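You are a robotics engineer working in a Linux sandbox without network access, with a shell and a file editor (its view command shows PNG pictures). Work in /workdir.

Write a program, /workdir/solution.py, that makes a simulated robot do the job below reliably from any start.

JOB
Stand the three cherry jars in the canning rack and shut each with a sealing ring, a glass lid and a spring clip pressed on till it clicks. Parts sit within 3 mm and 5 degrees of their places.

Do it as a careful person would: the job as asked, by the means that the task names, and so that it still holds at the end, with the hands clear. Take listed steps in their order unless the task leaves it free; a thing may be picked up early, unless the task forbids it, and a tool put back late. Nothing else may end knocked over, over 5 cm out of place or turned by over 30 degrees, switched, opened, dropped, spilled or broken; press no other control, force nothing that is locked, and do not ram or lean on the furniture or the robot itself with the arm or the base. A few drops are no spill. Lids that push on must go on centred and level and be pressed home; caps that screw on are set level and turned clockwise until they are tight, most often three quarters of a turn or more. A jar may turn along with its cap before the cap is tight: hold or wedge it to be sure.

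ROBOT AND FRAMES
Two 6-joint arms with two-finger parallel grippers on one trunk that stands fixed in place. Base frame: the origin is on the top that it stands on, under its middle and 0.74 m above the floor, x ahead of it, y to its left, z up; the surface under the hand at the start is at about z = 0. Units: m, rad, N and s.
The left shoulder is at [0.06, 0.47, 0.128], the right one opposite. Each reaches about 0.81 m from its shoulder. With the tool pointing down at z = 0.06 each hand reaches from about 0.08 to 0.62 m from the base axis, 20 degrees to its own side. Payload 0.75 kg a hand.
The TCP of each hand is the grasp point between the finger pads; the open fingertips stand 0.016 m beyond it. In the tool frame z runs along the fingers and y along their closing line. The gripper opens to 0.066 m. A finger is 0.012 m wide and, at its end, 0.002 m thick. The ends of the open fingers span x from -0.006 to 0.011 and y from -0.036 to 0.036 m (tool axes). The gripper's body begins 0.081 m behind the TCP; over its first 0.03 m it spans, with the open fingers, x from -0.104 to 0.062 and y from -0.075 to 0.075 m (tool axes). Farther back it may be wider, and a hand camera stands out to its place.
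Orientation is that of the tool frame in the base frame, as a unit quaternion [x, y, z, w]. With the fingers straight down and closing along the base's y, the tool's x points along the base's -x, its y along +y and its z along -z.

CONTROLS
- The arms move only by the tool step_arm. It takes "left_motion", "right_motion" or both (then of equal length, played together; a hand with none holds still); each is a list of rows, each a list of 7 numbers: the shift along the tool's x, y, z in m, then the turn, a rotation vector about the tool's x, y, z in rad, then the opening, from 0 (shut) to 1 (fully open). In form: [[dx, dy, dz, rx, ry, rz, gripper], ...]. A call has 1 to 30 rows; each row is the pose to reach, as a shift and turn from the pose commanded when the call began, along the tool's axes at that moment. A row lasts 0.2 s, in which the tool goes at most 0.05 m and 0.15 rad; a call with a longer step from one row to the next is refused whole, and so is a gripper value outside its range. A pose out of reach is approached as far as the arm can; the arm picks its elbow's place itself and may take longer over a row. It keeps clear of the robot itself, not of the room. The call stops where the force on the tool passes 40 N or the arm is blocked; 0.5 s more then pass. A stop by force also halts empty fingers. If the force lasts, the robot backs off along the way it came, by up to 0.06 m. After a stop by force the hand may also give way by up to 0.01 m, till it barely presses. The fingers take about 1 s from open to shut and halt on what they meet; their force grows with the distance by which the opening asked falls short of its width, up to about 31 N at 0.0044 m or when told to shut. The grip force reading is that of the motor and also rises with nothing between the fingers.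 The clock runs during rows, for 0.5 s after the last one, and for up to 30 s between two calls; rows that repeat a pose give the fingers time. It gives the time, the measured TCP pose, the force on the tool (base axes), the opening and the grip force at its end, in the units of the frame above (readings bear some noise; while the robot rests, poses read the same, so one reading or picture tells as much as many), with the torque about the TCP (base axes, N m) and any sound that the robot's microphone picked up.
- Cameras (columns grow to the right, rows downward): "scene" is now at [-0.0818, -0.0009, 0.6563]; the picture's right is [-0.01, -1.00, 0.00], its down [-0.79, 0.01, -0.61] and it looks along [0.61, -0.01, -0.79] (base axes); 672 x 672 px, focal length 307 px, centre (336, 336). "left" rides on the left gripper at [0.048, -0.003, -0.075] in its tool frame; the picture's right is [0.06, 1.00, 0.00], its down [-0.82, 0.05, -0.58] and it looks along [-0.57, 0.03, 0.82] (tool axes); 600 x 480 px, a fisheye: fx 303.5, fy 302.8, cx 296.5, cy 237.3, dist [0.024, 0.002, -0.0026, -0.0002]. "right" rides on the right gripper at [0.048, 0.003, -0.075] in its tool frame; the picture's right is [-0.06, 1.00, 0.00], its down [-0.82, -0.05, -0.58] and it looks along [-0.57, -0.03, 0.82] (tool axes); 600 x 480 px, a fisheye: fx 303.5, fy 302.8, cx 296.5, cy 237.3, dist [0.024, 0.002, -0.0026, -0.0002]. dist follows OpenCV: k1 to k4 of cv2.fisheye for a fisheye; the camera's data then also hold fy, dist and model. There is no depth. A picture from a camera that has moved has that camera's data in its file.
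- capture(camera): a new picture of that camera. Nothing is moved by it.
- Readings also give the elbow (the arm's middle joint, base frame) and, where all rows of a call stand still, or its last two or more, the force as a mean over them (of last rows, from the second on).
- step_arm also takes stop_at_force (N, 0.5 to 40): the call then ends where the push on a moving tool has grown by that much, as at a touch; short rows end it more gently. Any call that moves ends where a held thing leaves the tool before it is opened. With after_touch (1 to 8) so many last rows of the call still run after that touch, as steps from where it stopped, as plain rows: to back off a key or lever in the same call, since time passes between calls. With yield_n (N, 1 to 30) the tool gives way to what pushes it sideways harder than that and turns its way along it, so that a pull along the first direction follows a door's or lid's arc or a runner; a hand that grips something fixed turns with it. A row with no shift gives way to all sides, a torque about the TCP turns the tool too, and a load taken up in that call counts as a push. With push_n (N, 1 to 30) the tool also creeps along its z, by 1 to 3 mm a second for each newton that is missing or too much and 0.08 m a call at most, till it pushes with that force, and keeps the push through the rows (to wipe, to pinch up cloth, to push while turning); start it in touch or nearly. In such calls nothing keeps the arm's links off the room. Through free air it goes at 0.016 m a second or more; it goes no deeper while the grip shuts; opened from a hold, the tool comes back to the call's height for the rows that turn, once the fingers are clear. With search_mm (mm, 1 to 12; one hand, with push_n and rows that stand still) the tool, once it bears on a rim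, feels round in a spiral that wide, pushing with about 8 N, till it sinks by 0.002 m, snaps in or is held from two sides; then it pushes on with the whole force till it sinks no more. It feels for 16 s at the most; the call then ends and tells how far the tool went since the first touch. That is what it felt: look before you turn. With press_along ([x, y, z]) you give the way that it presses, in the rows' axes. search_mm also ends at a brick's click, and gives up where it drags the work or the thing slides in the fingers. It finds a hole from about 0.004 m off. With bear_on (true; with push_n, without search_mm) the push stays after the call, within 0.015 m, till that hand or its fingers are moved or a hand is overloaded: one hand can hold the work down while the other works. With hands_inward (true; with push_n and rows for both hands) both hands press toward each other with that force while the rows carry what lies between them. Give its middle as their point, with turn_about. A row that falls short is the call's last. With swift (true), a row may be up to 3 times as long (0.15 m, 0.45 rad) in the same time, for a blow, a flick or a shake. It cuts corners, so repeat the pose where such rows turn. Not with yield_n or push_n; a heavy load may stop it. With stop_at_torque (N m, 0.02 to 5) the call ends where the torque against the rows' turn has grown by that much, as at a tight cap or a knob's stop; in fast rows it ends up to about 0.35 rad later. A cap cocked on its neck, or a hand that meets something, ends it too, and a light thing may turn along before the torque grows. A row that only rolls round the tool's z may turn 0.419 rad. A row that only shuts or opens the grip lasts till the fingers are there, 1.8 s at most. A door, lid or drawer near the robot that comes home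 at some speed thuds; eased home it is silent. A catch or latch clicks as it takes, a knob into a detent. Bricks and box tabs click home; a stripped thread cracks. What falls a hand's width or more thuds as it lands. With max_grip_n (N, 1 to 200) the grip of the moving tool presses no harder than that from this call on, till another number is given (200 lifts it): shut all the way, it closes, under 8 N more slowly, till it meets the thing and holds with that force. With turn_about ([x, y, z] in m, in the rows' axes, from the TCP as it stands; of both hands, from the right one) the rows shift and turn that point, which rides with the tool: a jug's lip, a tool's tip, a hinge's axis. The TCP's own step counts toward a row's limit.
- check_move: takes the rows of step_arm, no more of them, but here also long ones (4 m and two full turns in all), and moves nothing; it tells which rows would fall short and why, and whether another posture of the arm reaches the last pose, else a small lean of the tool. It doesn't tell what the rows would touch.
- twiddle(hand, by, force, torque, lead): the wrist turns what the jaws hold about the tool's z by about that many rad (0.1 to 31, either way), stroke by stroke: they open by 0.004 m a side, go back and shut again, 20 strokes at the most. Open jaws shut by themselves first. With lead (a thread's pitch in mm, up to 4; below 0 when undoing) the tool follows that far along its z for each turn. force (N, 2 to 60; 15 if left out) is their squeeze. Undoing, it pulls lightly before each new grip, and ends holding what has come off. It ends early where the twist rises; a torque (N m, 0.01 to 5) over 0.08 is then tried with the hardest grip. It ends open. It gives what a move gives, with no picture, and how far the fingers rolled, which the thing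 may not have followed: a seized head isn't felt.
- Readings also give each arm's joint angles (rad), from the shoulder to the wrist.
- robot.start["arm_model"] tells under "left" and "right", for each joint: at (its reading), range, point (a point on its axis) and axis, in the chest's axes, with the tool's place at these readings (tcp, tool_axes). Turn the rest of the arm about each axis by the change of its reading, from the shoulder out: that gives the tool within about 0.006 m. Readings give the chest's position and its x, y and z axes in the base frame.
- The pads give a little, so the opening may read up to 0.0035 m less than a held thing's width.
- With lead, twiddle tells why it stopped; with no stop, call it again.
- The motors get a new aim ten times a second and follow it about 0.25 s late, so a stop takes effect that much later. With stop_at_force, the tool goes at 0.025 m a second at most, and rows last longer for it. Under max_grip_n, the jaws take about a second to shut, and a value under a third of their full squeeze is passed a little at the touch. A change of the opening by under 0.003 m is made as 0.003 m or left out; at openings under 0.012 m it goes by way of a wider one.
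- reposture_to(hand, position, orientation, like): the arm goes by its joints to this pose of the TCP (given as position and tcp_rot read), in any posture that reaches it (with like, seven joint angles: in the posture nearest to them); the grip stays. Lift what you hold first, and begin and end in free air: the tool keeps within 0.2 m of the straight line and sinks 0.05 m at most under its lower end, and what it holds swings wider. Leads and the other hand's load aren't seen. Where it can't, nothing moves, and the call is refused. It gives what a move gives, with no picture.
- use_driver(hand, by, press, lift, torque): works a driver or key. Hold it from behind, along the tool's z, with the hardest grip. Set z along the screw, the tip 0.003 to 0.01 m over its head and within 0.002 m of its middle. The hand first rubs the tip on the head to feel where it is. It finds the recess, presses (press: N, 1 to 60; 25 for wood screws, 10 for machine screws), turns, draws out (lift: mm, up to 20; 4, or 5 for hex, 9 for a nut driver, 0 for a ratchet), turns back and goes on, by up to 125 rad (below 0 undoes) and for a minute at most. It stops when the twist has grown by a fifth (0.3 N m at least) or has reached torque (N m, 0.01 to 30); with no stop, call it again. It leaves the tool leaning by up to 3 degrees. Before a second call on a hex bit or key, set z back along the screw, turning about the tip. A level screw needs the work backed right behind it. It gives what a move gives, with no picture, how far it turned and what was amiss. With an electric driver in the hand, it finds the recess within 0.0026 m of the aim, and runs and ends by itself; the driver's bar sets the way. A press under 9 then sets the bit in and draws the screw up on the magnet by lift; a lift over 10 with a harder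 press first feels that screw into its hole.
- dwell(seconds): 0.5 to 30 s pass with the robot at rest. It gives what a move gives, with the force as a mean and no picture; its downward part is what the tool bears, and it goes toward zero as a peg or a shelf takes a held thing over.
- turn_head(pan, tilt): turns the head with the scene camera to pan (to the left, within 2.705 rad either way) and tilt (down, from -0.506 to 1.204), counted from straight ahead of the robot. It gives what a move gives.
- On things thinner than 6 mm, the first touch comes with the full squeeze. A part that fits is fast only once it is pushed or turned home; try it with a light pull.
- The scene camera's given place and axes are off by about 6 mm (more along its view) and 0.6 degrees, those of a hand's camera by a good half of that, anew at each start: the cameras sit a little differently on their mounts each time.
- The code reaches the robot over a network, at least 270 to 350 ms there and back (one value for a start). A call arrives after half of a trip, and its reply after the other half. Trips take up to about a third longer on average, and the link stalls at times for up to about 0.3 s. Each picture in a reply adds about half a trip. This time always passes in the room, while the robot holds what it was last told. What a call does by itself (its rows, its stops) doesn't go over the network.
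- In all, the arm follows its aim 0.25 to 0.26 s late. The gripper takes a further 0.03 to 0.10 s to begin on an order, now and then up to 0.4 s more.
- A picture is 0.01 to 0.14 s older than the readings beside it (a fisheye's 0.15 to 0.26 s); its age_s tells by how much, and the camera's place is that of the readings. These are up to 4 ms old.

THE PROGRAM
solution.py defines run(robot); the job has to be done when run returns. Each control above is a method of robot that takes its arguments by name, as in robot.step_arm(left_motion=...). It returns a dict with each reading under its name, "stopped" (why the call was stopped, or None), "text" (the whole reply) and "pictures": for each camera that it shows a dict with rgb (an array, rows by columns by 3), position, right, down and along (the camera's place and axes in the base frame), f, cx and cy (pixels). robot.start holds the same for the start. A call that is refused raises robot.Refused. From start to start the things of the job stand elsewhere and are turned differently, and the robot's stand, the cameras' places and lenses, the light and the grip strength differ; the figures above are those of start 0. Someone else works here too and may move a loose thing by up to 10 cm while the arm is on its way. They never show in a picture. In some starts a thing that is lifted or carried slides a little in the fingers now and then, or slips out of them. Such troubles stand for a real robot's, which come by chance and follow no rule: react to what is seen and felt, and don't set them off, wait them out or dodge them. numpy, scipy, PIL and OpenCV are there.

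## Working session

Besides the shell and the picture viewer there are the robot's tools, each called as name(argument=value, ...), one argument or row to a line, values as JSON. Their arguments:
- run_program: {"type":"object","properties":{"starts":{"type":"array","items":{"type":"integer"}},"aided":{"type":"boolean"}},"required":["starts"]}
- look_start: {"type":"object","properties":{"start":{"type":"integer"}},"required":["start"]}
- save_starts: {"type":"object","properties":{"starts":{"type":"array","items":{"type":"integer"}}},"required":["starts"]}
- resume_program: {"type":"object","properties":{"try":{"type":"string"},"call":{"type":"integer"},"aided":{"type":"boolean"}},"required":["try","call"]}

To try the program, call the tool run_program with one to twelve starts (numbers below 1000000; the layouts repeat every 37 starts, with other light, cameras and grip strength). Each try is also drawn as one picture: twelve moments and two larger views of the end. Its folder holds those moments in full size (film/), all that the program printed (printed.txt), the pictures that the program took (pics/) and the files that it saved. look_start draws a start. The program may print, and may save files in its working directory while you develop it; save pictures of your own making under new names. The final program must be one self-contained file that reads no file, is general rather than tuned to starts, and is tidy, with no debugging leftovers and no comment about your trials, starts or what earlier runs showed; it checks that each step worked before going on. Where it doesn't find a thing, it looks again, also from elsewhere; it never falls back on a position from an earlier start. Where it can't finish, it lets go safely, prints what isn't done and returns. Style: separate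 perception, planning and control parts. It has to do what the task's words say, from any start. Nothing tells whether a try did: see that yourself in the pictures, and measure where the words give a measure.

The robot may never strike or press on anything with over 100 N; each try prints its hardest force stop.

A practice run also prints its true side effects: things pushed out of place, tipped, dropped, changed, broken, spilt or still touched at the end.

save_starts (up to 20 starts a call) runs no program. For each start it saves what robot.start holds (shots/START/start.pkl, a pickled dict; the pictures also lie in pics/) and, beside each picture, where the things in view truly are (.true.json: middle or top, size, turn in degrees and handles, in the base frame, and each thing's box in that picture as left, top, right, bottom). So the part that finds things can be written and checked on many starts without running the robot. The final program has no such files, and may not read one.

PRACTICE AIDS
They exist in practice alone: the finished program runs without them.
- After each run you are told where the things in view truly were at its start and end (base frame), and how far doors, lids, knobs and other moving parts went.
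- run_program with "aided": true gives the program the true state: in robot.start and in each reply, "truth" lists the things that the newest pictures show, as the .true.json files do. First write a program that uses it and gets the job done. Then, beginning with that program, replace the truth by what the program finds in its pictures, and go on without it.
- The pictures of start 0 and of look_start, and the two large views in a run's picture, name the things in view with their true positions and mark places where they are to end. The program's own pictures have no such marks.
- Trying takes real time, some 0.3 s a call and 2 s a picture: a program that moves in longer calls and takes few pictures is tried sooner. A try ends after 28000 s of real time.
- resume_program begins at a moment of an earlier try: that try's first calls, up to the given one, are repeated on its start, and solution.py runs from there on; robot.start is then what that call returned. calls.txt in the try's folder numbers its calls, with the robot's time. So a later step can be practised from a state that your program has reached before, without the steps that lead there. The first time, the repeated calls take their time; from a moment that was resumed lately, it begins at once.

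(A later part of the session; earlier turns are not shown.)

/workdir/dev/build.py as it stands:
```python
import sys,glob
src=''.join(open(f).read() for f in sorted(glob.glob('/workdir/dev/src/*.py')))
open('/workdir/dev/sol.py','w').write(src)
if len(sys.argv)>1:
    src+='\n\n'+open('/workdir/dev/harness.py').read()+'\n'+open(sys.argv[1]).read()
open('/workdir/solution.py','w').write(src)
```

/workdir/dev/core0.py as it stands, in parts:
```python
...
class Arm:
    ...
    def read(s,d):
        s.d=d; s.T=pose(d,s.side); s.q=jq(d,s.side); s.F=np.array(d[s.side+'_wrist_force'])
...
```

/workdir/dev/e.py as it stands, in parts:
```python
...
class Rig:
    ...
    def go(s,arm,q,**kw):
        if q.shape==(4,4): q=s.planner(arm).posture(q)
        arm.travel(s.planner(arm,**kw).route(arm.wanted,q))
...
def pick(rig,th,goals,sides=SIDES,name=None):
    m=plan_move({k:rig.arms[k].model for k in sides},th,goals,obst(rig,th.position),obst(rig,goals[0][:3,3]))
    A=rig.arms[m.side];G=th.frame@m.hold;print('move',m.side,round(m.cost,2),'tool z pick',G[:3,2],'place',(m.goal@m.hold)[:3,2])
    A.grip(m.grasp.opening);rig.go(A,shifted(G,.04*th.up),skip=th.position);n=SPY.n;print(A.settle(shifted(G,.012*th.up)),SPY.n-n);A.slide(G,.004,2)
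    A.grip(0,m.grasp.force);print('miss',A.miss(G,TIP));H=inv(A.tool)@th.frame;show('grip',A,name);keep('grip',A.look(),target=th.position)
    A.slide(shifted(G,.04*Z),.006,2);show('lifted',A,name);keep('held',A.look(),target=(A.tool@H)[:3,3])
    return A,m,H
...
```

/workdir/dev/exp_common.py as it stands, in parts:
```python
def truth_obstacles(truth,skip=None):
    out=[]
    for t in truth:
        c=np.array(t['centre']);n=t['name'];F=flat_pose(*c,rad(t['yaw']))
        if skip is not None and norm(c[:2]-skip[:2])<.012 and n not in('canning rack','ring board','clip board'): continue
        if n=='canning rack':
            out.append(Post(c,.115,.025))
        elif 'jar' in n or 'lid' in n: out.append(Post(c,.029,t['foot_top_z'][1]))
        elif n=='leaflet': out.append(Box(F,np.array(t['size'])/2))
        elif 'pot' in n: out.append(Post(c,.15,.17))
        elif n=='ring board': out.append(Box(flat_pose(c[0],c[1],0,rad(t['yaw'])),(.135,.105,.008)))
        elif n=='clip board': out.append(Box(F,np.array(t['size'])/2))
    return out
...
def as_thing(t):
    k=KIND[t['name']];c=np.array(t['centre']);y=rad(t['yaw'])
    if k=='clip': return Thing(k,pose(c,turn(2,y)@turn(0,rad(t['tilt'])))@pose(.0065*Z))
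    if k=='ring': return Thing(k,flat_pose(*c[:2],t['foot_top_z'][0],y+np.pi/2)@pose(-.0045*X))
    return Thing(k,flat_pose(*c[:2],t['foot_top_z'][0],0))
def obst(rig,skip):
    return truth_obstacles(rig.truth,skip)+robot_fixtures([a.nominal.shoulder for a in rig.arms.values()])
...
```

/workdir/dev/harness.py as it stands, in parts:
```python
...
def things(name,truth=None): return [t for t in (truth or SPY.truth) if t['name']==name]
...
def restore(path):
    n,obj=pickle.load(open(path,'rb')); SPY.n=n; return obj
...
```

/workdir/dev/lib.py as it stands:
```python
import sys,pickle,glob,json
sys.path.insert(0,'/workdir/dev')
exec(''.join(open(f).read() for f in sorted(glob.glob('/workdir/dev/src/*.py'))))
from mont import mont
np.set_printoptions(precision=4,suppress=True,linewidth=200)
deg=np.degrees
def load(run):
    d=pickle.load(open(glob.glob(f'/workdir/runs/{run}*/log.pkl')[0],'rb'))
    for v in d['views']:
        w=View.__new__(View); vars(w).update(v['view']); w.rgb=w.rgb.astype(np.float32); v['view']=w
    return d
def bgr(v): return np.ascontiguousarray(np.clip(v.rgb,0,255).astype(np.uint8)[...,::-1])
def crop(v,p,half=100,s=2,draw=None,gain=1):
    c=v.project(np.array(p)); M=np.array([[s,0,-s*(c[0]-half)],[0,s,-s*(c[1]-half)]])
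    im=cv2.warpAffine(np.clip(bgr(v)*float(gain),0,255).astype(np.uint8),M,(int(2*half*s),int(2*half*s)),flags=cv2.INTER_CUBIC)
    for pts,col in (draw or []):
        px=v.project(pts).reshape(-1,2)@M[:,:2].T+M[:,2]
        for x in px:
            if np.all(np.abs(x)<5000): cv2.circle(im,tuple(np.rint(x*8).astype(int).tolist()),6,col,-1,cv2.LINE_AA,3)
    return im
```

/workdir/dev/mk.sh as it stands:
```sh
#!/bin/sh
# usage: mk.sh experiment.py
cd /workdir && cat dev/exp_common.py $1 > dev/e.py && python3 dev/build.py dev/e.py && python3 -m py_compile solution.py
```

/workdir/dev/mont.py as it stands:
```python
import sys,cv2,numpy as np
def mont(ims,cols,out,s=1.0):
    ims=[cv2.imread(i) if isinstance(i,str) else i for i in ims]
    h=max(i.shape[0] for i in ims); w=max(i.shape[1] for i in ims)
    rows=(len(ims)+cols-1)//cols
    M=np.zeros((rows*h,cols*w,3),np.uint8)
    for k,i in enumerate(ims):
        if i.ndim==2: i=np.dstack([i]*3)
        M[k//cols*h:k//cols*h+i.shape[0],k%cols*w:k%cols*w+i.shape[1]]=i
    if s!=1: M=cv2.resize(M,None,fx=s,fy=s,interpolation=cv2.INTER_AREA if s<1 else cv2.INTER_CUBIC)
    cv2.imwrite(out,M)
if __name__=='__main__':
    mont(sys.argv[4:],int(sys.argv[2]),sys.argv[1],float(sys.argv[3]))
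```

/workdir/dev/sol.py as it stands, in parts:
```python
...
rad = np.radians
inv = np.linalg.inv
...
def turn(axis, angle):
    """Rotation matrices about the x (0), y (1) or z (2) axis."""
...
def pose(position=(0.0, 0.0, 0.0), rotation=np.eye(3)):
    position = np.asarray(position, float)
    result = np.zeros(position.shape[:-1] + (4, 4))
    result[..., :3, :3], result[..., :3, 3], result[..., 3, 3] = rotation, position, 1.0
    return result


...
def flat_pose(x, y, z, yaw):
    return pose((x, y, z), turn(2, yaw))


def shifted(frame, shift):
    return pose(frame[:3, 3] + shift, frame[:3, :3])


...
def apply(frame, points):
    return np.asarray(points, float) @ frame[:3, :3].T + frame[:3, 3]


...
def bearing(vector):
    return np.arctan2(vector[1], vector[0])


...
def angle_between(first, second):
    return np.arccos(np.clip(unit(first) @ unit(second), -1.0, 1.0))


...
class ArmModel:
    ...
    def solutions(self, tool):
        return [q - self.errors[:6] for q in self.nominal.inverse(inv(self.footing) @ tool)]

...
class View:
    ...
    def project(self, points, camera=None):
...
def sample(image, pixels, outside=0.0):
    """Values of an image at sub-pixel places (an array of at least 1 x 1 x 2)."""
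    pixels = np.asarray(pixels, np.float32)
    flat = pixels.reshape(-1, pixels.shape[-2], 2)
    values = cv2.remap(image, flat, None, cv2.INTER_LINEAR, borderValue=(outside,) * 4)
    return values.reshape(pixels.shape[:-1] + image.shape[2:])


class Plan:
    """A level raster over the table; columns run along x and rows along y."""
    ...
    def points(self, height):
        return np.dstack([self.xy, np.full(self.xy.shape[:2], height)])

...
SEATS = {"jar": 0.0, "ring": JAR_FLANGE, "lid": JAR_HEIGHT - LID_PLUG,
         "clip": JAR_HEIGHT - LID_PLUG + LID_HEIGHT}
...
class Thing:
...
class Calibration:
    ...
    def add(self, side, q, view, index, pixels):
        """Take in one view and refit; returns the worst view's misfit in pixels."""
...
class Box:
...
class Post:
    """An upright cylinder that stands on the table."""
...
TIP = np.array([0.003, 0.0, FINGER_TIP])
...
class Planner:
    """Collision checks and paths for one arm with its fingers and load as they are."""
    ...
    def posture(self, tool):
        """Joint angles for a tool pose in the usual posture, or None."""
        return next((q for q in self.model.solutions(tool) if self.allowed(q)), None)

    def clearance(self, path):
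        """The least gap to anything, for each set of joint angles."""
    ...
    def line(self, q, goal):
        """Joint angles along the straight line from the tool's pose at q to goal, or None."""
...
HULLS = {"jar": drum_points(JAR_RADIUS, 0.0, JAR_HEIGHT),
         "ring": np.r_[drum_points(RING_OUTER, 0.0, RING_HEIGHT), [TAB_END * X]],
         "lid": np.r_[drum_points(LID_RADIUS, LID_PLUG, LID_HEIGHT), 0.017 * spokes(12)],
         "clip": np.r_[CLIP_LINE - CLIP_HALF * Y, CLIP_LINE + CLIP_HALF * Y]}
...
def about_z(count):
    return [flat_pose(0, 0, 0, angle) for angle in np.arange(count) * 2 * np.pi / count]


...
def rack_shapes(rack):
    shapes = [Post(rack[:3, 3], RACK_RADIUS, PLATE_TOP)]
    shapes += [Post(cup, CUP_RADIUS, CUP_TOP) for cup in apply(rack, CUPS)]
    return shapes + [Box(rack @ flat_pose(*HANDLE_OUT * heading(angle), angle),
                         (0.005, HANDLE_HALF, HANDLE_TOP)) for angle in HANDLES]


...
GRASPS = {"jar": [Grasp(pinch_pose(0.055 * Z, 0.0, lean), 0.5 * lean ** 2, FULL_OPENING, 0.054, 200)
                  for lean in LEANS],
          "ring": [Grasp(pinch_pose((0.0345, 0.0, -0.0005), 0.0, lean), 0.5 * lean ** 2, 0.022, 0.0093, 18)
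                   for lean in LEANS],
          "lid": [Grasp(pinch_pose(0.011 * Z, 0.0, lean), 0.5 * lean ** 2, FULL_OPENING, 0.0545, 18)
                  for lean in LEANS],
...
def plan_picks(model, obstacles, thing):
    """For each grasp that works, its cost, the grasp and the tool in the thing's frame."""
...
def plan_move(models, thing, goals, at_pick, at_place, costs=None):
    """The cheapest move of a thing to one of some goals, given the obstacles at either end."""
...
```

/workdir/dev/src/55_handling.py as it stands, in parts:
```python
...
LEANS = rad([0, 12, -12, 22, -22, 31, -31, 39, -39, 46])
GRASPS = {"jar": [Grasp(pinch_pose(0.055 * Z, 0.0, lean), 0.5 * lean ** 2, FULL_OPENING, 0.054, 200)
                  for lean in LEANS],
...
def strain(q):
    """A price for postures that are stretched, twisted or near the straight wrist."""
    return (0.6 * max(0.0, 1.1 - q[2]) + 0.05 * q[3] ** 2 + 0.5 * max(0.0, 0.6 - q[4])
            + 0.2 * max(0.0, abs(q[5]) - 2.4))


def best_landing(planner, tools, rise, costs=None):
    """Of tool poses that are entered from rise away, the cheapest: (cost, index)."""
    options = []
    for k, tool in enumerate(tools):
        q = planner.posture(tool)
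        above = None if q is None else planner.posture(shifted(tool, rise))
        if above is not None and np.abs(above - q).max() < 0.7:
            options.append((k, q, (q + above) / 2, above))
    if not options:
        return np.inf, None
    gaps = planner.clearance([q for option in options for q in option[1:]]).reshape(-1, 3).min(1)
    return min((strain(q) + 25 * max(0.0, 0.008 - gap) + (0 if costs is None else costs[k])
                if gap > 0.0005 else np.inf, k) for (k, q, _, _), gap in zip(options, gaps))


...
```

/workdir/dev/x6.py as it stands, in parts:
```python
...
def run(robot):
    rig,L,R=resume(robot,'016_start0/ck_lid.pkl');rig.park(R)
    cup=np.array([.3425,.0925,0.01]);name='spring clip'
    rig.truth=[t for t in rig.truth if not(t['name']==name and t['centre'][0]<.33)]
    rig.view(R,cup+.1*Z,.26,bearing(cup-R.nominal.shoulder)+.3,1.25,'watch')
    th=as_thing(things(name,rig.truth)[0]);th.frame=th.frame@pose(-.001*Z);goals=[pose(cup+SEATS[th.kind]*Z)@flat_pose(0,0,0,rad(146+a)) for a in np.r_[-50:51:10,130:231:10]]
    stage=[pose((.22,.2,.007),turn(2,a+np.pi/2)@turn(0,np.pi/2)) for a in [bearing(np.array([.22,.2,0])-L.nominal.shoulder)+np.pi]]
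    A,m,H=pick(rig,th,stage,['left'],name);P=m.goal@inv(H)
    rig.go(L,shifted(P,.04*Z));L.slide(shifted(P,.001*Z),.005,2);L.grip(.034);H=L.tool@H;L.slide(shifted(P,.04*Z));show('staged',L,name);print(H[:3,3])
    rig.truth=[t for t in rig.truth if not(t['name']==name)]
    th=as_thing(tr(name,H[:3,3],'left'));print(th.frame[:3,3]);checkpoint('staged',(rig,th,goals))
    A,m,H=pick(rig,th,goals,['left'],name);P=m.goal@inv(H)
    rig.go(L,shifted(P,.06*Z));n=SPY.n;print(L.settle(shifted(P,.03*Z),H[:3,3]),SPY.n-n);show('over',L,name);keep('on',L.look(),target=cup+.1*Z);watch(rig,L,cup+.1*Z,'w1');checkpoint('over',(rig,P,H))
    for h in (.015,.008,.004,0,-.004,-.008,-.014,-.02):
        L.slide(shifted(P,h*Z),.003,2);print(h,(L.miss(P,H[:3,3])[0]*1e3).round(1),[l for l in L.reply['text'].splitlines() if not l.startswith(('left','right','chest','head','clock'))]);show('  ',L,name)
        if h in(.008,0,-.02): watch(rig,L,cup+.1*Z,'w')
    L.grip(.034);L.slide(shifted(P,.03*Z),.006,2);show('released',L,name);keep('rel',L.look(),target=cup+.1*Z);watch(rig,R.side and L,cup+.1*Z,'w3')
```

resume_program(
  try="016_start0",
  call=163,
  aided=true,
)

```text
start 0: the program ran to its end; ended at 338 s after 4 calls; force stops 0; side effects: none; picture: runs/018_start0/film.png
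truly, at the start (base frame, m): canning rack middle [0.379, 0.043, 0.023], turned -82.0 degrees; open cherry jar middle [0.161, 0.165, 0.042], turned 170.0 degrees; sealing ring middle [0.348, -0.159, 0.022], turned -89.0 degrees; glass lid middle [0.198, -0.282, 0.01], turned 170.0 degrees; open cherry jar middle [0.147, 0.328, 0.042], turned 149.0 degrees; sealing ring middle [0.35, -0.249, 0.022], turned -89.0 degrees; glass lid middle [0.216, -0.439, 0.01], turned -70.0 degrees; open cherry jar middle [0.295, 0.379, 0.042], turned -119.0 degrees; sealing ring middle [0.352, -0.339, 0.022], turned -89.0 degrees; glass lid middle [0.561, -0.272, 0.01], turned -164.0 degrees; spring clip middle [0.401, 0.525, 0.007], turned 107.0 degrees; spring clip middle [0.323, 0.215, 0.012], turned 167.0 degrees; spring clip middle [0.318, 0.49, 0.011], turned -45.0 degrees; ring board middle [0.395, -0.247, 0.011], turned -89.0 degrees; clip board middle [0.388, 0.345, 0.019], turned -90.0 degrees; leaflet middle [0.652, 0.021, 0.133], turned -94.0 degrees
truly, at the end (base frame, m): canning rack middle [0.379, 0.043, 0.023], turned -82.0 degrees; open cherry jar middle [0.342, 0.092, 0.052], turned -171.0 degrees; sealing ring middle [0.348, -0.159, 0.022], turned -89.0 degrees; glass lid middle [0.343, 0.092, 0.097], turned -95.0 degrees; open cherry jar middle [0.147, 0.328, 0.042], turned 149.0 degrees; sealing ring middle [0.338, 0.089, 0.095], turned 147.0 degrees; glass lid middle [0.216, -0.439, 0.01], turned -70.0 degrees; open cherry jar middle [0.295, 0.379, 0.042], turned -119.0 degrees; sealing ring middle [0.352, -0.339, 0.022], turned -89.0 degrees; spring clip middle [0.401, 0.525, 0.007], turned 107.0 degrees; spring clip middle [0.323, 0.215, 0.012],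 turned 167.0 degrees; spring clip middle [0.318, 0.49, 0.011], turned -45.0 degrees; ring board middle [0.395, -0.247, 0.011], turned -89.0 degrees; leaflet middle [0.652, 0.021, 0.133], turned -94.0 degrees; clip board middle [0.388, 0.345, 0.019], turned -90.0 degrees; canning pot middle [0.628, 0.51, 0.085], turned -90.0 degrees
Traceback (most recent call last):
  File "solution.py", line 1026, in run
    try: fn(SPY)
         ~~^^^^^
  File "solution.py", line 1125, in run
    A,m,H=pick(rig,th,stage,['left'],name);P=m.goal@inv(H)
          ~~~~^^^^^^^^^^^^^^^^^^^^^^^^^^^^
  File "solution.py", line 1112, in pick
    A=rig.arms[m.side];G=th.frame@m.hold;print('move',m.side,round(m.cost,2),'tool z pick',G[:3,2],'place',(m.goal@m.hold)[:3,2])
      ~~~~~~~~^^^^^^^^
KeyError: None
calls 167 real 8 cpu 1
```

```bash
cd /workdir/dev && cat >> lib.py <<'E'
exec(open('/workdir/dev/harness.py').read());exec(open('/workdir/dev/exp_common.py').read())
class SPY: n=0
E
cat > a.py <<'E'
from lib import *
import lib
rig=restore('/workdir/runs/016_start0/ck_lid.pkl');L=rig.arms['left']
th=as_thing(things('spring clip',rig.truth)[0]);print(th.frame)
O=obst(rig,th.position)
for g in GRASPS['clip']:
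  for s in about_z(2):
    p=Planner(L.model,O,g.opening);G=th.frame@s@g.tool;q=p.posture(G)
    if G[2,2]<-.5: print(G[:3,2],G[:3,0],apply(G,TIP),q if q is not None else L.model.solutions(G),q is not None and p.clearance(q))
E
python3 a.py
```

```text
[[-0.2924 -0.      0.9563  0.4072]
 [ 0.9563 -0.      0.2924  0.5269]
 [ 0.      1.      0.      0.007 ]
 [ 0.      0.      0.      1.    ]]
[-0.7326 -0.224  -0.6428] [ 0.6147  0.1879 -0.766 ] [0.4127 0.5286 0.0051] [array([ 0.2133,  0.8113,  1.2635, -0.0942,  1.936 ,  3.0232]), array([ 0.2133,  0.8113,  1.2635,  3.0474, -1.9442, -0.1184])] False
[-0.6762 -0.2067 -0.7071] [ 0.6762  0.2067 -0.7071] [0.413  0.5287 0.0049] [array([ 0.2112,  0.7472,  1.3381, -0.0882,  1.8384,  3.0244]), array([ 0.2112,  0.7472,  1.3381,  3.0534, -1.8467, -0.1172])] False
[-0.6147 -0.1879 -0.766 ] [ 0.7326  0.224  -0.6428] [0.4133 0.5288 0.0047] [array([ 0.2087,  0.6834,  1.4137, -0.0825,  1.7396,  3.0246]), array([ 0.2087,  0.6834,  1.4137,  3.0591, -1.7478, -0.117 ])] False
[-0.3271 -0.1    -0.9397] [ 0.8986  0.2747 -0.342 ] [0.4143 0.5291 0.0042] [array([ 0.1951,  0.4374,  1.7206, -0.0598,  1.3303,  3.0149]), array([ 0.1951,  0.4374,  1.7206,  3.0818, -1.3385, -0.1267])] False
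[-0. -0. -1.] [ 0.9563  0.2924 -0.    ] [0.4146 0.5292 0.004 ] [array([ 0.1735,  0.2197,  2.0271, -0.023 ,  0.894 ,  2.9785]), array([ 0.1735,  0.2197,  2.0271,  3.1185, -0.9022, -0.1631])] False
[ 0. -0. -1.] [-0.9563 -0.2924 -0.    ] [0.4146 0.5292 0.004 ] [ 0.1756  0.2354  2.003  -0.023   0.9025 -0.161 ] [-0.0474]
[-0. -0. -1.] [ 0.9563  0.2924 -0.    ] [0.4053 0.4956 0.005 ] [ 0.0819  0.1821  2.0794 -0.0226  0.8792  2.8867] [-0.0073]
[-0. -0. -1.] [-0.9563 -0.2924  0.    ] [0.4053 0.4956 0.005 ] [ 0.0856  0.1976  2.0562 -0.0226  0.887  -0.2512] [-0.0532]
[-0. -0. -1.] [ 0.9563  0.2924 -0.    ] [0.3881 0.5518 0.005 ] [array([ 0.2531,  0.1614,  2.1102, -0.0235,  0.8693,  3.0584]), array([ 0.2531,  0.1614,  2.1102,  3.1181, -0.8775, -0.0832])] False
[-0. -0. -1.] [-0.9563 -0.2924  0.    ] [0.3881 0.5518 0.005 ] [ 0.2539  0.1773  2.0868 -0.0234  0.8768 -0.0824] [-0.0127]
```

```bash
cd /workdir/dev && cat > a.py <<'E'
from lib import *
S={}
for s in range(37):
    T={}
    for f in glob.glob(f'/workdir/shots/{s}/pics/*.true.json'):
        for t in json.load(open(f))['things']: T[t['name']]=t
    for k in ('canning pot','leaflet','clip board','ring board'):
        if k in T: S.setdefault(k,[]).append(T[k]['centre']+T[k]['size']+[T[k]['yaw']])
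for k,v in S.items(): print(k,len(v),np.min(v,0),np.max(v,0))
d=load('009')
V=[v['view'] for v in d['views'] if v['tag'] in('spring clip','open cherry jar') or v.get('side')=='left']
for v in V: v.camera=shifted(v.camera,.005*Z)
c=np.array([.388,.345,.02])
def sc(v):
    p=v.project(c+np.array([[0,.12,0],[0,-.12,0],[0,0,0]]));return -np.abs((p-[300,130])/[300,130]).max()
V=sorted(V,key=sc)[::-1][:3]
pl=Plan((-.15,-.06),(.15,.06),.0005);ims=[]
F=flat_pose(.388,.345,0,rad(-90))
for v in V:
  print(v.eye)
  for z in (.008,.038):
    im=np.clip(sample(bgr(v),v.project(apply(F,pl.points(z))))*1.4,0,255).astype(np.uint8)
    for x in range(-150,150,30): cv2.line(im,((x+150)*2,0),((x+150)*2,480),(255,0,0),1)
    for y in range(-60,60,20): cv2.line(im,(0,(y+60)*2),(640,(y+60)*2),(255,0,0),1)
    ims.append(im)
sc0=cv2.imread('/workdir/shots/0/pics/000_scene.png');ims.append(cv2.resize(sc0[225:345,60:360],None,fx=2,fy=2,interpolation=cv2.INTER_CUBIC));ims.append(cv2.resize(sc0[330:390,100:250],None,fx=4,fy=4,interpolation=cv2.INTER_CUBIC))
mont(ims,2,'v/a.png')
E
python3 a.py
```

```text
leaflet 29 [   0.586   -0.103    0.133    0.42     0.193    0.265 -105.   ] [  0.673   0.155   0.133   0.42    0.193   0.265 -81.   ]
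clip board 37 [   0.33     0.169    0.019    0.27     0.08     0.038 -102.   ] [  0.44    0.423   0.019   0.27    0.08    0.038 -78.   ]
ring board 37 [   0.237   -0.445    0.011    0.27     0.21     0.022 -107.   ] [  0.41   -0.18    0.011   0.27    0.21    0.022 -73.   ]
canning pot 8 [  0.628   0.36    0.085   0.313   0.244   0.17  -90.   ] [  0.632   0.416   0.085   0.313   0.244   0.17  -89.   ]
[0.3807 0.6502 0.0678]
[0.0399 0.1251 0.122 ]
[0.1621 0.1638 0.2049]
```

View /workdir/dev/v/a.png

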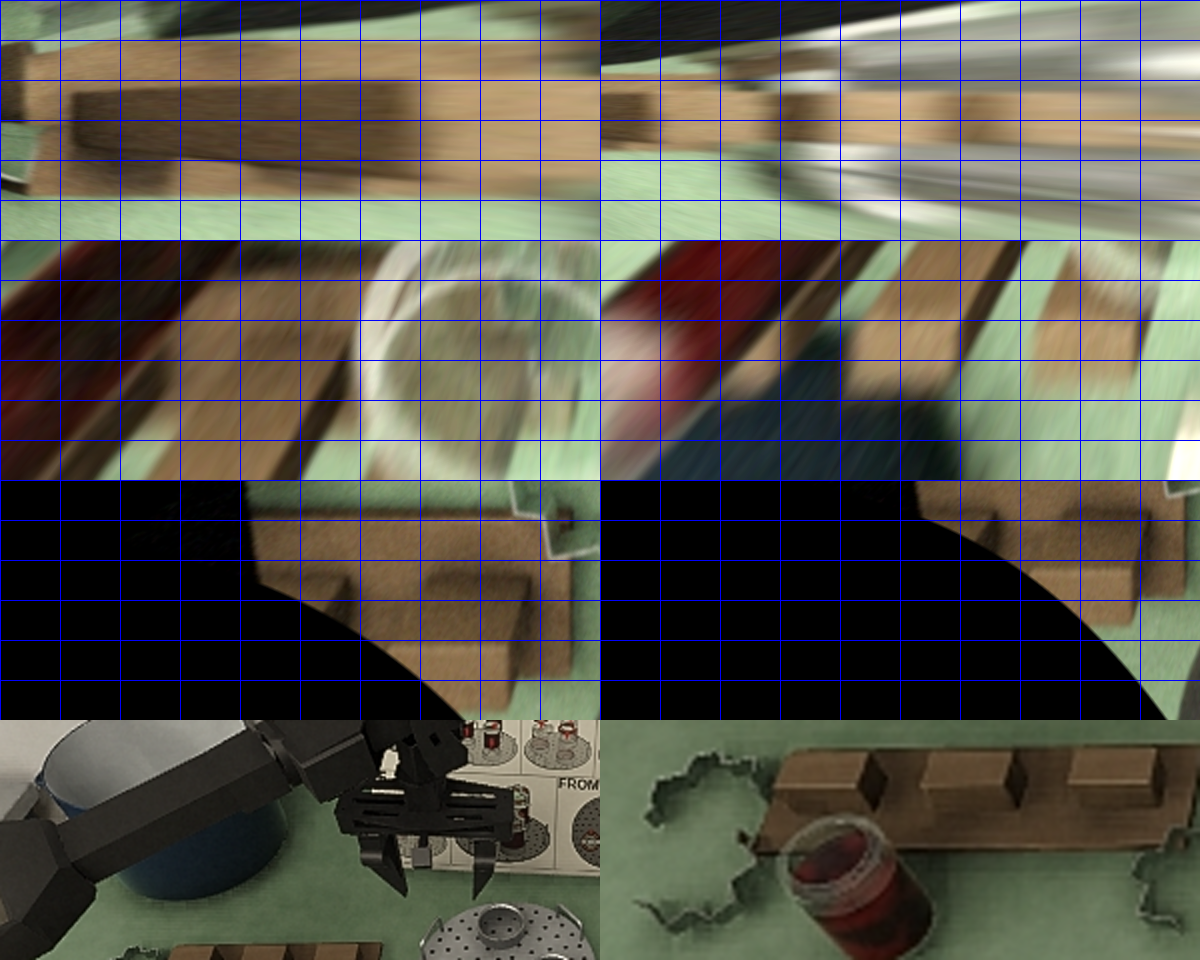

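```bash
cd /workdir
python3 - <<'E'
s=open('dev/exp_common.py').read()
s=s.replace("out.append(Post(c,.15,.17))","out+=[Post(c,.123,.17),Box(F,(.157,.04,.085))]")
s=s.replace("out.append(Box(F,np.array(t['size'])/2))\n    return out","out+=[Box(flat_pose(c[0],c[1],0,rad(t['yaw'])),(.135,.04,.008))]+[Box(F@pose(k*X),(.025,.013,.019)) for k in (-.09,0,.09)]\n    return out")
s=s.replace("            out.append(Post(c,.115,.025))","            out+=rack_shapes(flat_pose(c[0],c[1],0,rad(t['yaw'])))")
open('dev/exp_common.py','w').write(s)
s=open('dev/x6.py').read()
s=s.replace("    cup=np.array([.3425","    things('pot',rig.truth)[0]['centre'][1]=.51;things('pot',rig.truth)[0]['yaw']=90\n    cup=np.array([.3425")
open('dev/x6.py','w').write(s)
E
dev/mk.sh dev/x6.py; cd dev; cat > a.py <<'E'
from lib import *
rig=restore('/workdir/runs/016_start0/ck_lid.pkl');L=rig.arms['left']
things('pot',rig.truth)[0]['centre'][1]=.51;things('pot',rig.truth)[0]['yaw']=90
th=as_thing(things('spring clip',rig.truth)[0]);cup=np.array([.3425,.0925,0.01])
O=obst(rig,th.position)
print([(round(c,2),g.cost) for c,g,h in plan_picks(L.model,O,th)])
stage=[pose((.22,.2,.007),turn(2,a+np.pi/2)@turn(0,np.pi/2)) for a in [bearing(np.array([.22,.2,0])-L.nominal.shoulder)+np.pi]]
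print(plan_move({'left':L.model},th,stage,O,O))
goals=[pose(cup+SEATS[th.kind]*Z)@flat_pose(0,0,0,rad(146+a)) for a in np.r_[-50:51:10,130:231:10]]
print(plan_move({'left':L.model},Thing('clip',stage[0]),goals,O,obst(rig,cup)))
E
python3 a.py | cut -c1-200
```

```text
[(np.float64(0.69), 0.5)]
Move(cost=np.float64(0.7116923732006003), side='left', grasp=Grasp(tool=array([[-0.    , -1.    , -0.    , -0.0294],
       [-0.    ,  0.    , -1.    ,  0.014 ],
       [ 1.    ,  0.    , -0.    , -0.014 ],
       [ 0.    ,  0.    ,  0.    ,  1.    ]]), cost=0.5, opening=0.013, width=0.001, force=200), hold=array([[-0.    , -1.    , -0.    , -0.0294],
       [-0.    ,  0.    , -1.    ,  0.014 ],
       [ 1.    ,  0.    , -0.    , -0.014 ],
       [ 0.    ,  0.    ,  0.    ,  1.    ]]), goal=array([[-0.8603,  0.    , -0.5098,  0.22  ],
       [-0.5098, -0.    ,  0.8603,  0.2   ],
       [ 0.    ,  1.    ,  0.    ,  0.007 ],
       [ 0.    ,  0.    ,  0.    ,  1.    ]]))
Move(cost=np.float64(0.38023854118619643), side='left', grasp=Grasp(tool=array([[-0.    , -1.    , -0.    ,  0.    ],
       [-0.342 ,  0.    , -0.9397,  0.0132],
       [ 0.9397,  0.    , -0.342 ,  0.01  ],
       [ 0.    ,  0.    ,  0.    ,  1.    ]]), cost=np.float64(0.12217304763960307), opening=0.034, width=0.0235, force=200), hold=array([[-0.    , -1.    , -0.    ,  0.    ],
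       [-0.342 ,  0.    , -0.9397,  0.0132],
       [ 0.9397,  0.    , -0.342 ,  0.01  ],
       [ 0.    ,  0.    ,  0.    ,  1.    ]]), goal=array([[-0.7193, -0.6947,  0.    ,  0.3425],
       [ 0.6947, -0.7193,  0.    ,  0.0925],
       [ 0.    ,  0.    ,  1.    ,  0.105 ],
       [ 0.    ,  0.    ,  0.    ,  1.    ]]))
```

```bash
cd /workdir && python3 - <<'E'
s=open('dev/src/55_handling.py').read()
s=s.replace("return min((strain(q) + 25","return min((strain(q) + 0.3 * angle_between(tools[k][:3, 2], -Z) ** 2 + 25")
s=s.replace("0.5 * lean ** 2","0.0")
open('dev/src/55_handling.py','w').write(s)
E
dev/mk.sh dev/x6.py
```

```text
(no output)
```

resume_program(
  try="016_start0",
  call=163,
  aided=true,
)

```text
start 0: the program ran to its end; ended at 398 s after 38 calls; force stops 0; side effects: none; picture: runs/019_start0/film.png
truly, at the start (base frame, m): canning rack middle [0.379, 0.043, 0.023], turned -82.0 degrees; open cherry jar middle [0.161, 0.165, 0.042], turned 170.0 degrees; sealing ring middle [0.348, -0.159, 0.022], turned -89.0 degrees; glass lid middle [0.198, -0.282, 0.01], turned 170.0 degrees; open cherry jar middle [0.147, 0.328, 0.042], turned 149.0 degrees; sealing ring middle [0.35, -0.249, 0.022], turned -89.0 degrees; glass lid middle [0.216, -0.439, 0.01], turned -70.0 degrees; open cherry jar middle [0.295, 0.379, 0.042], turned -119.0 degrees; sealing ring middle [0.352, -0.339, 0.022], turned -89.0 degrees; glass lid middle [0.561, -0.272, 0.01], turned -164.0 degrees; spring clip middle [0.401, 0.525, 0.007], turned 107.0 degrees; spring clip middle [0.323, 0.215, 0.012], turned 167.0 degrees; spring clip middle [0.318, 0.49, 0.011], turned -45.0 degrees; ring board middle [0.395, -0.247, 0.011], turned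 -89.0 degrees; clip board middle [0.388, 0.345, 0.019], turned -90.0 degrees; leaflet middle [0.652, 0.021, 0.133], turned -94.0 degrees
truly, at the end (base frame, m): canning rack middle [0.385, 0.034, 0.023], turned -82.0 degrees; open cherry jar middle [0.35, 0.076, 0.058], turned -170.0 degrees; sealing ring middle [0.348, -0.159, 0.022], turned -89.0 degrees; glass lid middle [0.355, 0.066, 0.099], turned -96.0 degrees; open cherry jar middle [0.147, 0.328, 0.042], turned 149.0 degrees; sealing ring middle [0.352, 0.064, 0.097], turned 147.0 degrees; glass lid middle [0.216, -0.439, 0.01], turned -70.0 degrees; open cherry jar middle [0.295, 0.379, 0.042], turned -119.0 degrees; sealing ring middle [0.352, -0.339, 0.022], turned -89.0 degrees; glass lid middle [0.561, -0.272, 0.01], turned -164.0 degrees; spring clip middle [0.379, 0.165, 0.021], turned -88.0 degrees; spring clip middle [0.322, 0.216, 0.012], turned 167.0 degrees; ring board middle [0.395, -0.247, 0.011], turned -89.0 degrees; clip board middle [0.388, 0.345, 0.019], turned -90.0 degrees; leaflet middle [0.652, 0.021, 0.133], turned -94.0 degrees
move left 0.71 tool z pick [-0. -0. -1.] place [ 0. -0. -1.]
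[-0.0004 -0.0005 -0.0005] 1
miss (array([ 0.0004, -0.0004, -0.0009]), np.float64(0.005189226710047656))
grip tip [404.8 494.9   4.1] w 3.1 gf 30.8 F [-0.7, -0.3, -1.1] | ([0.403, 0.526, 0.007], 104.0, 90, [0.0, 0.014])
lifted tip [403.4 494.7  43.6] w 3.1 gf 31.4 F [-0.1, 0.2, -7.3] | ([0.402, 0.526, 0.047], 104.0, 90, [0.04, 0.054])
staged tip [249.7 206.4  42.8] w 34.1 gf 0.1 F [0.3, -0.5, -7.9] | ([0.222, 0.197, 0.007], -153.0, 90, [0.0, 0.014])
[0.2179 0.2013 0.0073]
[0.219  0.2028 0.007 ]
CHECKPOINT staged call 185 t 370.0
move left 0.86 tool z pick [ 0.1553 -0.3047 -0.9397] place [ 0.6528  0.676  -0.342 ]
[-0.0004  0.0005  0.0004] 2
miss (array([-0.0001,  0.0015, -0.0008]), np.float64(0.0042265339547344705))
grip tip [215.6 210.9   3.4] w 20.9 gf 31.1 F [1.8, -1.8, 0.3] | ([0.223, 0.197, 0.007], -153.0, 90, [0.0, 0.014])
lifted tip [214.2 210.6  43.2] w 20.9 gf 31.1 F [1.5, -0.5, -7.6] | ([0.222, 0.197, 0.047], -153.0, 90, [0.04, 0.054])
Traceback (most recent call last):
  File "solution.py", line 1026, in run
    try: fn(SPY)
         ~~^^^^^
  File "solution.py", line 1131, in run
    rig.go(L,shifted(P,.06*Z));n=SPY.n;print(L.settle(shifted(P,.03*Z),H[:3,3]),SPY.n-n);show('over',L,name);keep('on',L.look(),target=cup+.1*Z);watch(rig,L,cup+.1*Z,'w1');checkpoint('over',(rig,P,H))
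                                             ~~~~~~~~^^^^^^^^^^^^^^^^^^^^^^^^^^
  File "solution.py", line 968, in settle
    self.play(list(self.timed([self.wanted, q + lift], 0.025))
    ~~~~~~~~~^^^^^^^^^^^^^^^^^^^^^^^^^^^^^^^^^^^^^^^^^^^^^^^^^
  File "solution.py", line 923, in play
    self._send(self.nominal.forward(commands))
    ~~~~~~~~~~^^^^^^^^^^^^^^^^^^^^^^^^^^^^^^^^
  File "solution.py", line 915, in _send
    raise Trouble(f"the {self.side} arm was stopped: {reply['stopped']}")
<run_path>.Trouble: the left arm was stopped: stopped in row 7 (left hand): the held thing left the tool; the commanded pose is now the measured one
calls 201 real 71 cpu 2
```

```bash
cd /workdir/dev && cat > a.py <<'E'
from lib import *
d=load('019')
for n,k,kw,r in d['log'][-4:]:
    print(n,k,len(kw.get('left_motion',[])),r['left_position'],r['left_joint angles'],r['left_wrist_force'],r['left_gripper_width'],r['stopped'])
rig,th,goals=restore('/workdir/runs/019_start0/ck_staged.pkl');L=rig.arms['left']
O=obst(rig,th.position);print([(round(c,2),round(g.cost,2)) for c,g,h in plan_picks(L.model,O,th)])
print([t['centre'] for t in rig.truth if 'jar' in t['name']])
fs=sorted(glob.glob('/workdir/runs/019_start0/film/*'));print(fs[-3:])
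mont([cv2.imread(f)[150:480,60:420] for f in fs[-3:]]+[crop(v['view'],v['target'],100,1.65) for v in d['views'][-3:]],3,'v/a.png')
E
python3 a.py | cut -c1-250
```

```text
197 step_arm 2 [0.2139, 0.2152, 0.0597] [1.005, -0.213, 0.0, 2.454, 0.063, 0.555, -0.08] [1.7, -1.1, -1.3] 0.0209 None
199 step_arm 17 [0.3358, 0.087, 0.1724] [1.293, 0.742, 0.0, 1.049, -1.058, 1.97, -1.126] [-3.1, 13.0, -0.5] 0.0163 None
200 step_arm 8 [0.3353, 0.0876, 0.1436] [1.295, 0.773, 0.0, 1.094, -1.035, 1.936, -1.049] [-1.4, 7.6, 0.4] 0.0 stopped in row 7 (left hand): the held thing left the tool; the commanded pose is now the measured one
201 reposture_to 0 [0.3353, 0.0875, 0.1437] [1.295, 0.773, 0.0, 1.093, -1.035, 1.936, -1.051] [-0.3, 0.1, -1.1] 0.0 None
[(np.float64(0.21), np.float64(0.16)), (np.float64(0.37), np.float64(0.12)), (np.float64(0.53), 0.5), (np.float64(0.53), 0.5)]
[[np.float64(0.3409319074226625), np.float64(0.09192239296172564), np.float64(0.052)], [0.147, 0.328, 0.042], [0.295, 0.379, 0.042]]
['/workdir/runs/019_start0/film/09_388s.png', '/workdir/runs/019_start0/film/10_398s.png', '/workdir/runs/019_start0/film/11_398s.png']
```

View /workdir/dev/v/a.png

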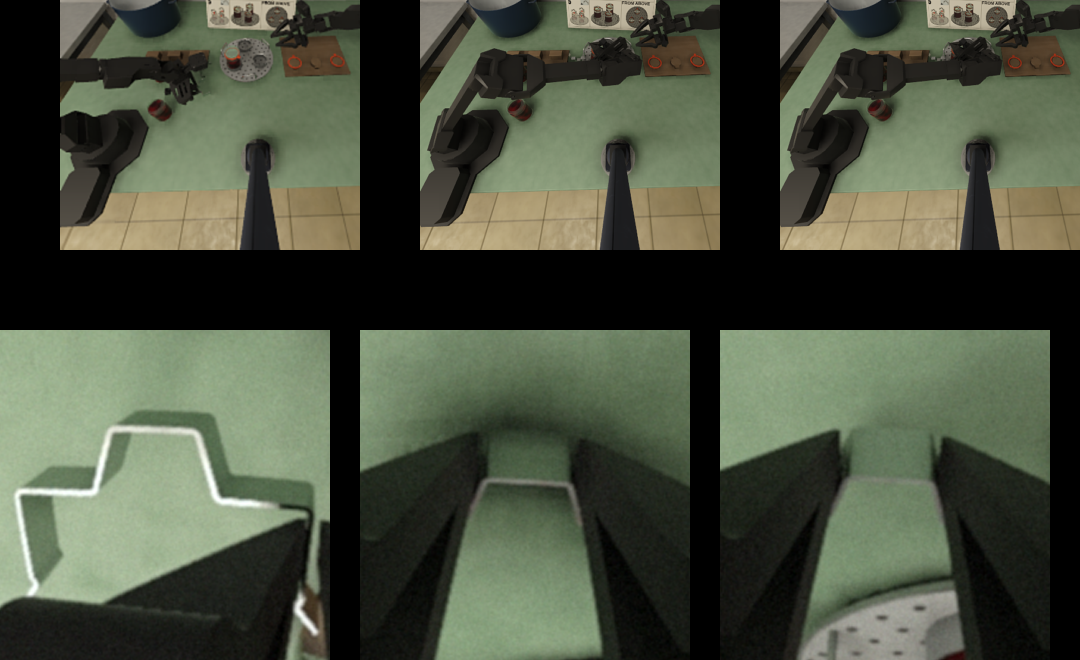

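```bash
cd /workdir
python3 - <<'E'
s=open('dev/x6.py').read()
a=s.index("    stage=[");b=s.index("    rig.go(L,shifted(P,.04*Z))")
s=s[:a]+"""    rig.truth=[t for t in rig.truth if not(t['name']==name)]
    things('open cherry jar',rig.truth)[0]['foot_top_z']=[.01,.107]
    stage=[pose((.2,.14,.007),turn(2,a)@turn(0,np.pi/2)) for a in np.arange(12)*np.pi/6]
    costs=[plan_move({'left':L.model},Thing('clip',f),goals,obst(rig,None),obst(rig,cup)).cost for f in stage];print(np.round(costs,2));stage=[stage[np.argmin(costs)]]
    A,m,H=pick(rig,th,stage,['left'],name);P=m.goal@inv(H)
"""+s[b:]
s=s.replace("rig.go(L,shifted(P,.04*Z))","rig.go(L,shifted(P,.04*Z),load=apply(H,HULLS['clip']))").replace("rig.go(L,shifted(P,.06*Z))","rig.go(L,shifted(P,.06*Z),load=apply(H,HULLS['clip']))")
open('dev/x6.py','w').write(s)
E
dev/mk.sh dev/x6.py
```

```text
(no output)
```

resume_program(
  try="016_start0",
  call=163,
  aided=true,
)

```text
start 0: the program ran to its end; ended at 448 s after 74 calls; force stops 0; side effects: none; picture: runs/020_start0/film.png
truly, at the start (base frame, m): canning rack middle [0.379, 0.043, 0.023], turned -82.0 degrees; open cherry jar middle [0.161, 0.165, 0.042], turned 170.0 degrees; sealing ring middle [0.348, -0.159, 0.022], turned -89.0 degrees; glass lid middle [0.198, -0.282, 0.01], turned 170.0 degrees; open cherry jar middle [0.147, 0.328, 0.042], turned 149.0 degrees; sealing ring middle [0.35, -0.249, 0.022], turned -89.0 degrees; glass lid middle [0.216, -0.439, 0.01], turned -70.0 degrees; open cherry jar middle [0.295, 0.379, 0.042], turned -119.0 degrees; sealing ring middle [0.352, -0.339, 0.022], turned -89.0 degrees; glass lid middle [0.561, -0.272, 0.01], turned -164.0 degrees; spring clip middle [0.401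, 0.525, 0.007], turned 107.0 degrees; spring clip middle [0.323, 0.215, 0.012], turned 167.0 degrees; spring clip middle [0.318, 0.49, 0.011], turned -45.0 degrees; ring board middle [0.395, -0.247, 0.011], turned -89.0 degrees; clip board middle [0.388, 0.345, 0.019], turned -90.0 degrees; leaflet middle [0.652, 0.021, 0.133], turned -94.0 degrees
truly, at the end (base frame, m): canning rack middle [0.379, 0.043, 0.023], turned -82.0 degrees; open cherry jar middle [0.342, 0.091, 0.052], turned -170.0 degrees; sealing ring middle [0.348, -0.159, 0.022], turned -89.0 degrees; glass lid middle [0.343, 0.091, 0.096], turned -92.0 degrees; open cherry jar middle [0.147, 0.328, 0.042], turned 149.0 degrees; sealing ring middle [0.34, 0.087, 0.094], turned 149.0 degrees; glass lid middle [0.216, -0.439, 0.01], turned -70.0 degrees; open cherry jar middle [0.295, 0.379, 0.042], turned -119.0 degrees; sealing ring middle [0.352, -0.339, 0.022], turned -89.0 degrees; glass lid middle [0.561, -0.272, 0.01], turned -164.0 degrees; spring clip middle [0.342, 0.091, 0.1], turned 134.0 degrees; spring clip middle [0.323, 0.215, 0.012], turned 167.0 degrees; spring clip middle [0.318, 0.49, 0.011], turned -45.0 degrees; ring board middle [0.395, -0.247, 0.011], turned -89.0 degrees; clip board middle [0.388, 0.345, 0.019], turned -90.0 degrees; leaflet middle [0.652, 0.021, 0.133], turned -94.0 degrees
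[0.71 1.09 0.81 0.76 0.76 0.68 0.82 0.85 0.71 0.65 0.64 0.67]
move left 0.71 tool z pick [-0. -0. -1.] place [ 0.  0. -1.]
[-0.0003  0.     -0.001 ] 1
miss (array([ 0.0004,  0.    , -0.0003]), np.float64(0.001020967333527701))
grip tip [404.8 495.3   4.7] w 3.0 gf 31.1 F [-1.1, 0.3, 0.3] | ([0.402, 0.526, 0.007], 104.0, 90, [0.0, 0.014])
lifted tip [403.6 495.   43.7] w 3.0 gf 31.0 F [-0.4, -0.6, -6.2] | ([0.401, 0.526, 0.046], 104.0, 90, [0.039, 0.053])
staged tip [192.8 171.   43.4] w 33.8 gf 0.0 F [0.2, -0.4, -6.3] | ([0.206, 0.144, 0.007], -64.0, 90, [0.0, 0.014])
[0.1989 0.1402 0.0076]
[0.2002 0.1412 0.007 ]
CHECKPOINT staged call 185 t 375.0
move left 0.64 tool z pick [ 0.5777  0.2818 -0.766 ] place [ 0.5321  0.551  -0.6428]
[-0.0002  0.0002  0.0009] 1
miss (array([-0.0007, -0.0005,  0.0005]), np.float64(0.009162634331353444))
grip tip [193.7 137.8   5.3] w 21.6 gf 31.0 F [0.0, -2.0, 0.9] | ([0.206, 0.144, 0.007], -65.0, 90, [0.0, 0.014])
lifted tip [193.7 138.7  44.9] w 21.6 gf 31.1 F [0.1, -0.4, -6.2] | ([0.206, 0.145, 0.047], -65.0, 90, [0.04, 0.054])
[ 0.0001 -0.0002  0.0008] 5
over tip [343.7  93.6 143. ] w 21.5 gf 31.1 F [0.7, -1.8, 4.1] | ([0.343, 0.093, 0.13], 136.0, 0, [0.109, 0.15])
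CHECKPOINT over call 208 t 415.1
0.015 [ 0.1  0.4 14.6] []
   tip [343.7  94.2 126.8] w 21.5 gf 31.3 F [-0.2, -2.3, 2.2] | ([0.343, 0.093, 0.113], 136.0, 1, [0.093, 0.134])
0.008 [ 0.6  0.2 10.2] []
   tip [344.2  94.  122.4] w 21.4 gf 31.3 F [1.9, -2.9, 4.6] | ([0.343, 0.093, 0.108], 136.0, 3, [0.086, 0.131])
0.004 [ 0.2 -0.2  4.3] []
   tip [343.8  93.6 116.5] w 20.4 gf 30.9 F [-0.9, 2.7, 2.1] | ([0.343, 0.093, 0.101], 136.0, 2, [0.08, 0.123])
0 [-0.1 -0.6  3.3] []
   tip [343.4  93.3 115.6] w 20.3 gf 30.8 F [0.0, -1.5, 6.2] | ([0.343, 0.092, 0.1], 136.0, 0, [0.079, 0.121])
-0.004 [-0.  -0.7  3.3] []
   tip [343.5  93.1 115.5] w 20.3 gf 31.2 F [-0.4, -4.0, 10.1] | ([0.343, 0.092, 0.1], 136.0, 0, [0.079, 0.12])
-0.008 [ 0.3 -1.3  3.1] []
   tip [343.7  92.5 115.4] w 20.2 gf 31.1 F [-2.4, -0.8, 13.1] | ([0.343, 0.092, 0.1], 135.0, 0, [0.079, 0.12])
-0.014 [ 0.8 -2.   3.3] []
   tip [344.1  91.7 115.5] w 20.2 gf 31.1 F [-4.1, -0.3, 17.0] | ([0.343, 0.091, 0.1], 135.0, 0, [0.079, 0.12])
-0.02 [ 1.5 -3.6  3.6] []
   tip [344.7  90.  115.9] w 20.2 gf 30.8 F [-3.2, -1.4, 20.9] | ([0.344, 0.09, 0.1], 134.0, 1, [0.079, 0.121])
released tip [343.3  93.9 141.8] w 34.1 gf 0.0 F [0.8, -1.5, -5.9] | ([0.342, 0.091, 0.1], 134.0, 0, [0.08, 0.121])
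calls 237 real 158 cpu 6
```

```bash
cd /workdir/dev && cat > a.py <<'E'
from lib import *
d=load('020')
keys=set();lines=set()
for n,k,kw,r in d['log']:
    keys|=set(r)
    for l in r['text'].splitlines():
        if l.split(':')[0] not in r: lines.add(l[:60] if 'allow' not in l else '')
print(keys);print(lines)
V=d['views'][-7:]
print([v['tag'] for v in V])
mont([crop(v['view'],v['target'],60 if v['tag'][0]=='w' else 150,160/(60 if v['tag'][0]=='w' else 150),gain=1.2) for v in V],4,'v/a.png')
E
python3 a.py | cut -c1-900
```

```text
{'right_mean force', 'right_wrist_force', 'right_grasp_force', 'left_mean force', 'head pan, tilt', 'chest position', 'left_gripper_width', 'left_torque', 'clock', 'right_position', 'right_elbow', 'left_grasp_force', 'right_gripper_width', 'left_position', 'text', 'left_wrist_force', "right joints allow a turn about the tool's z of", 'right_torque', 'right_joint angles', 'chest axes', 'right_tcp_rot', 'stopped', 'left_tcp_rot', "left joints allow a turn about the tool's z of", 'left_elbow', 'left_joint angles'}
set()
['on', 'w1', 'w', 'w', 'w', 'rel', 'w3']
```

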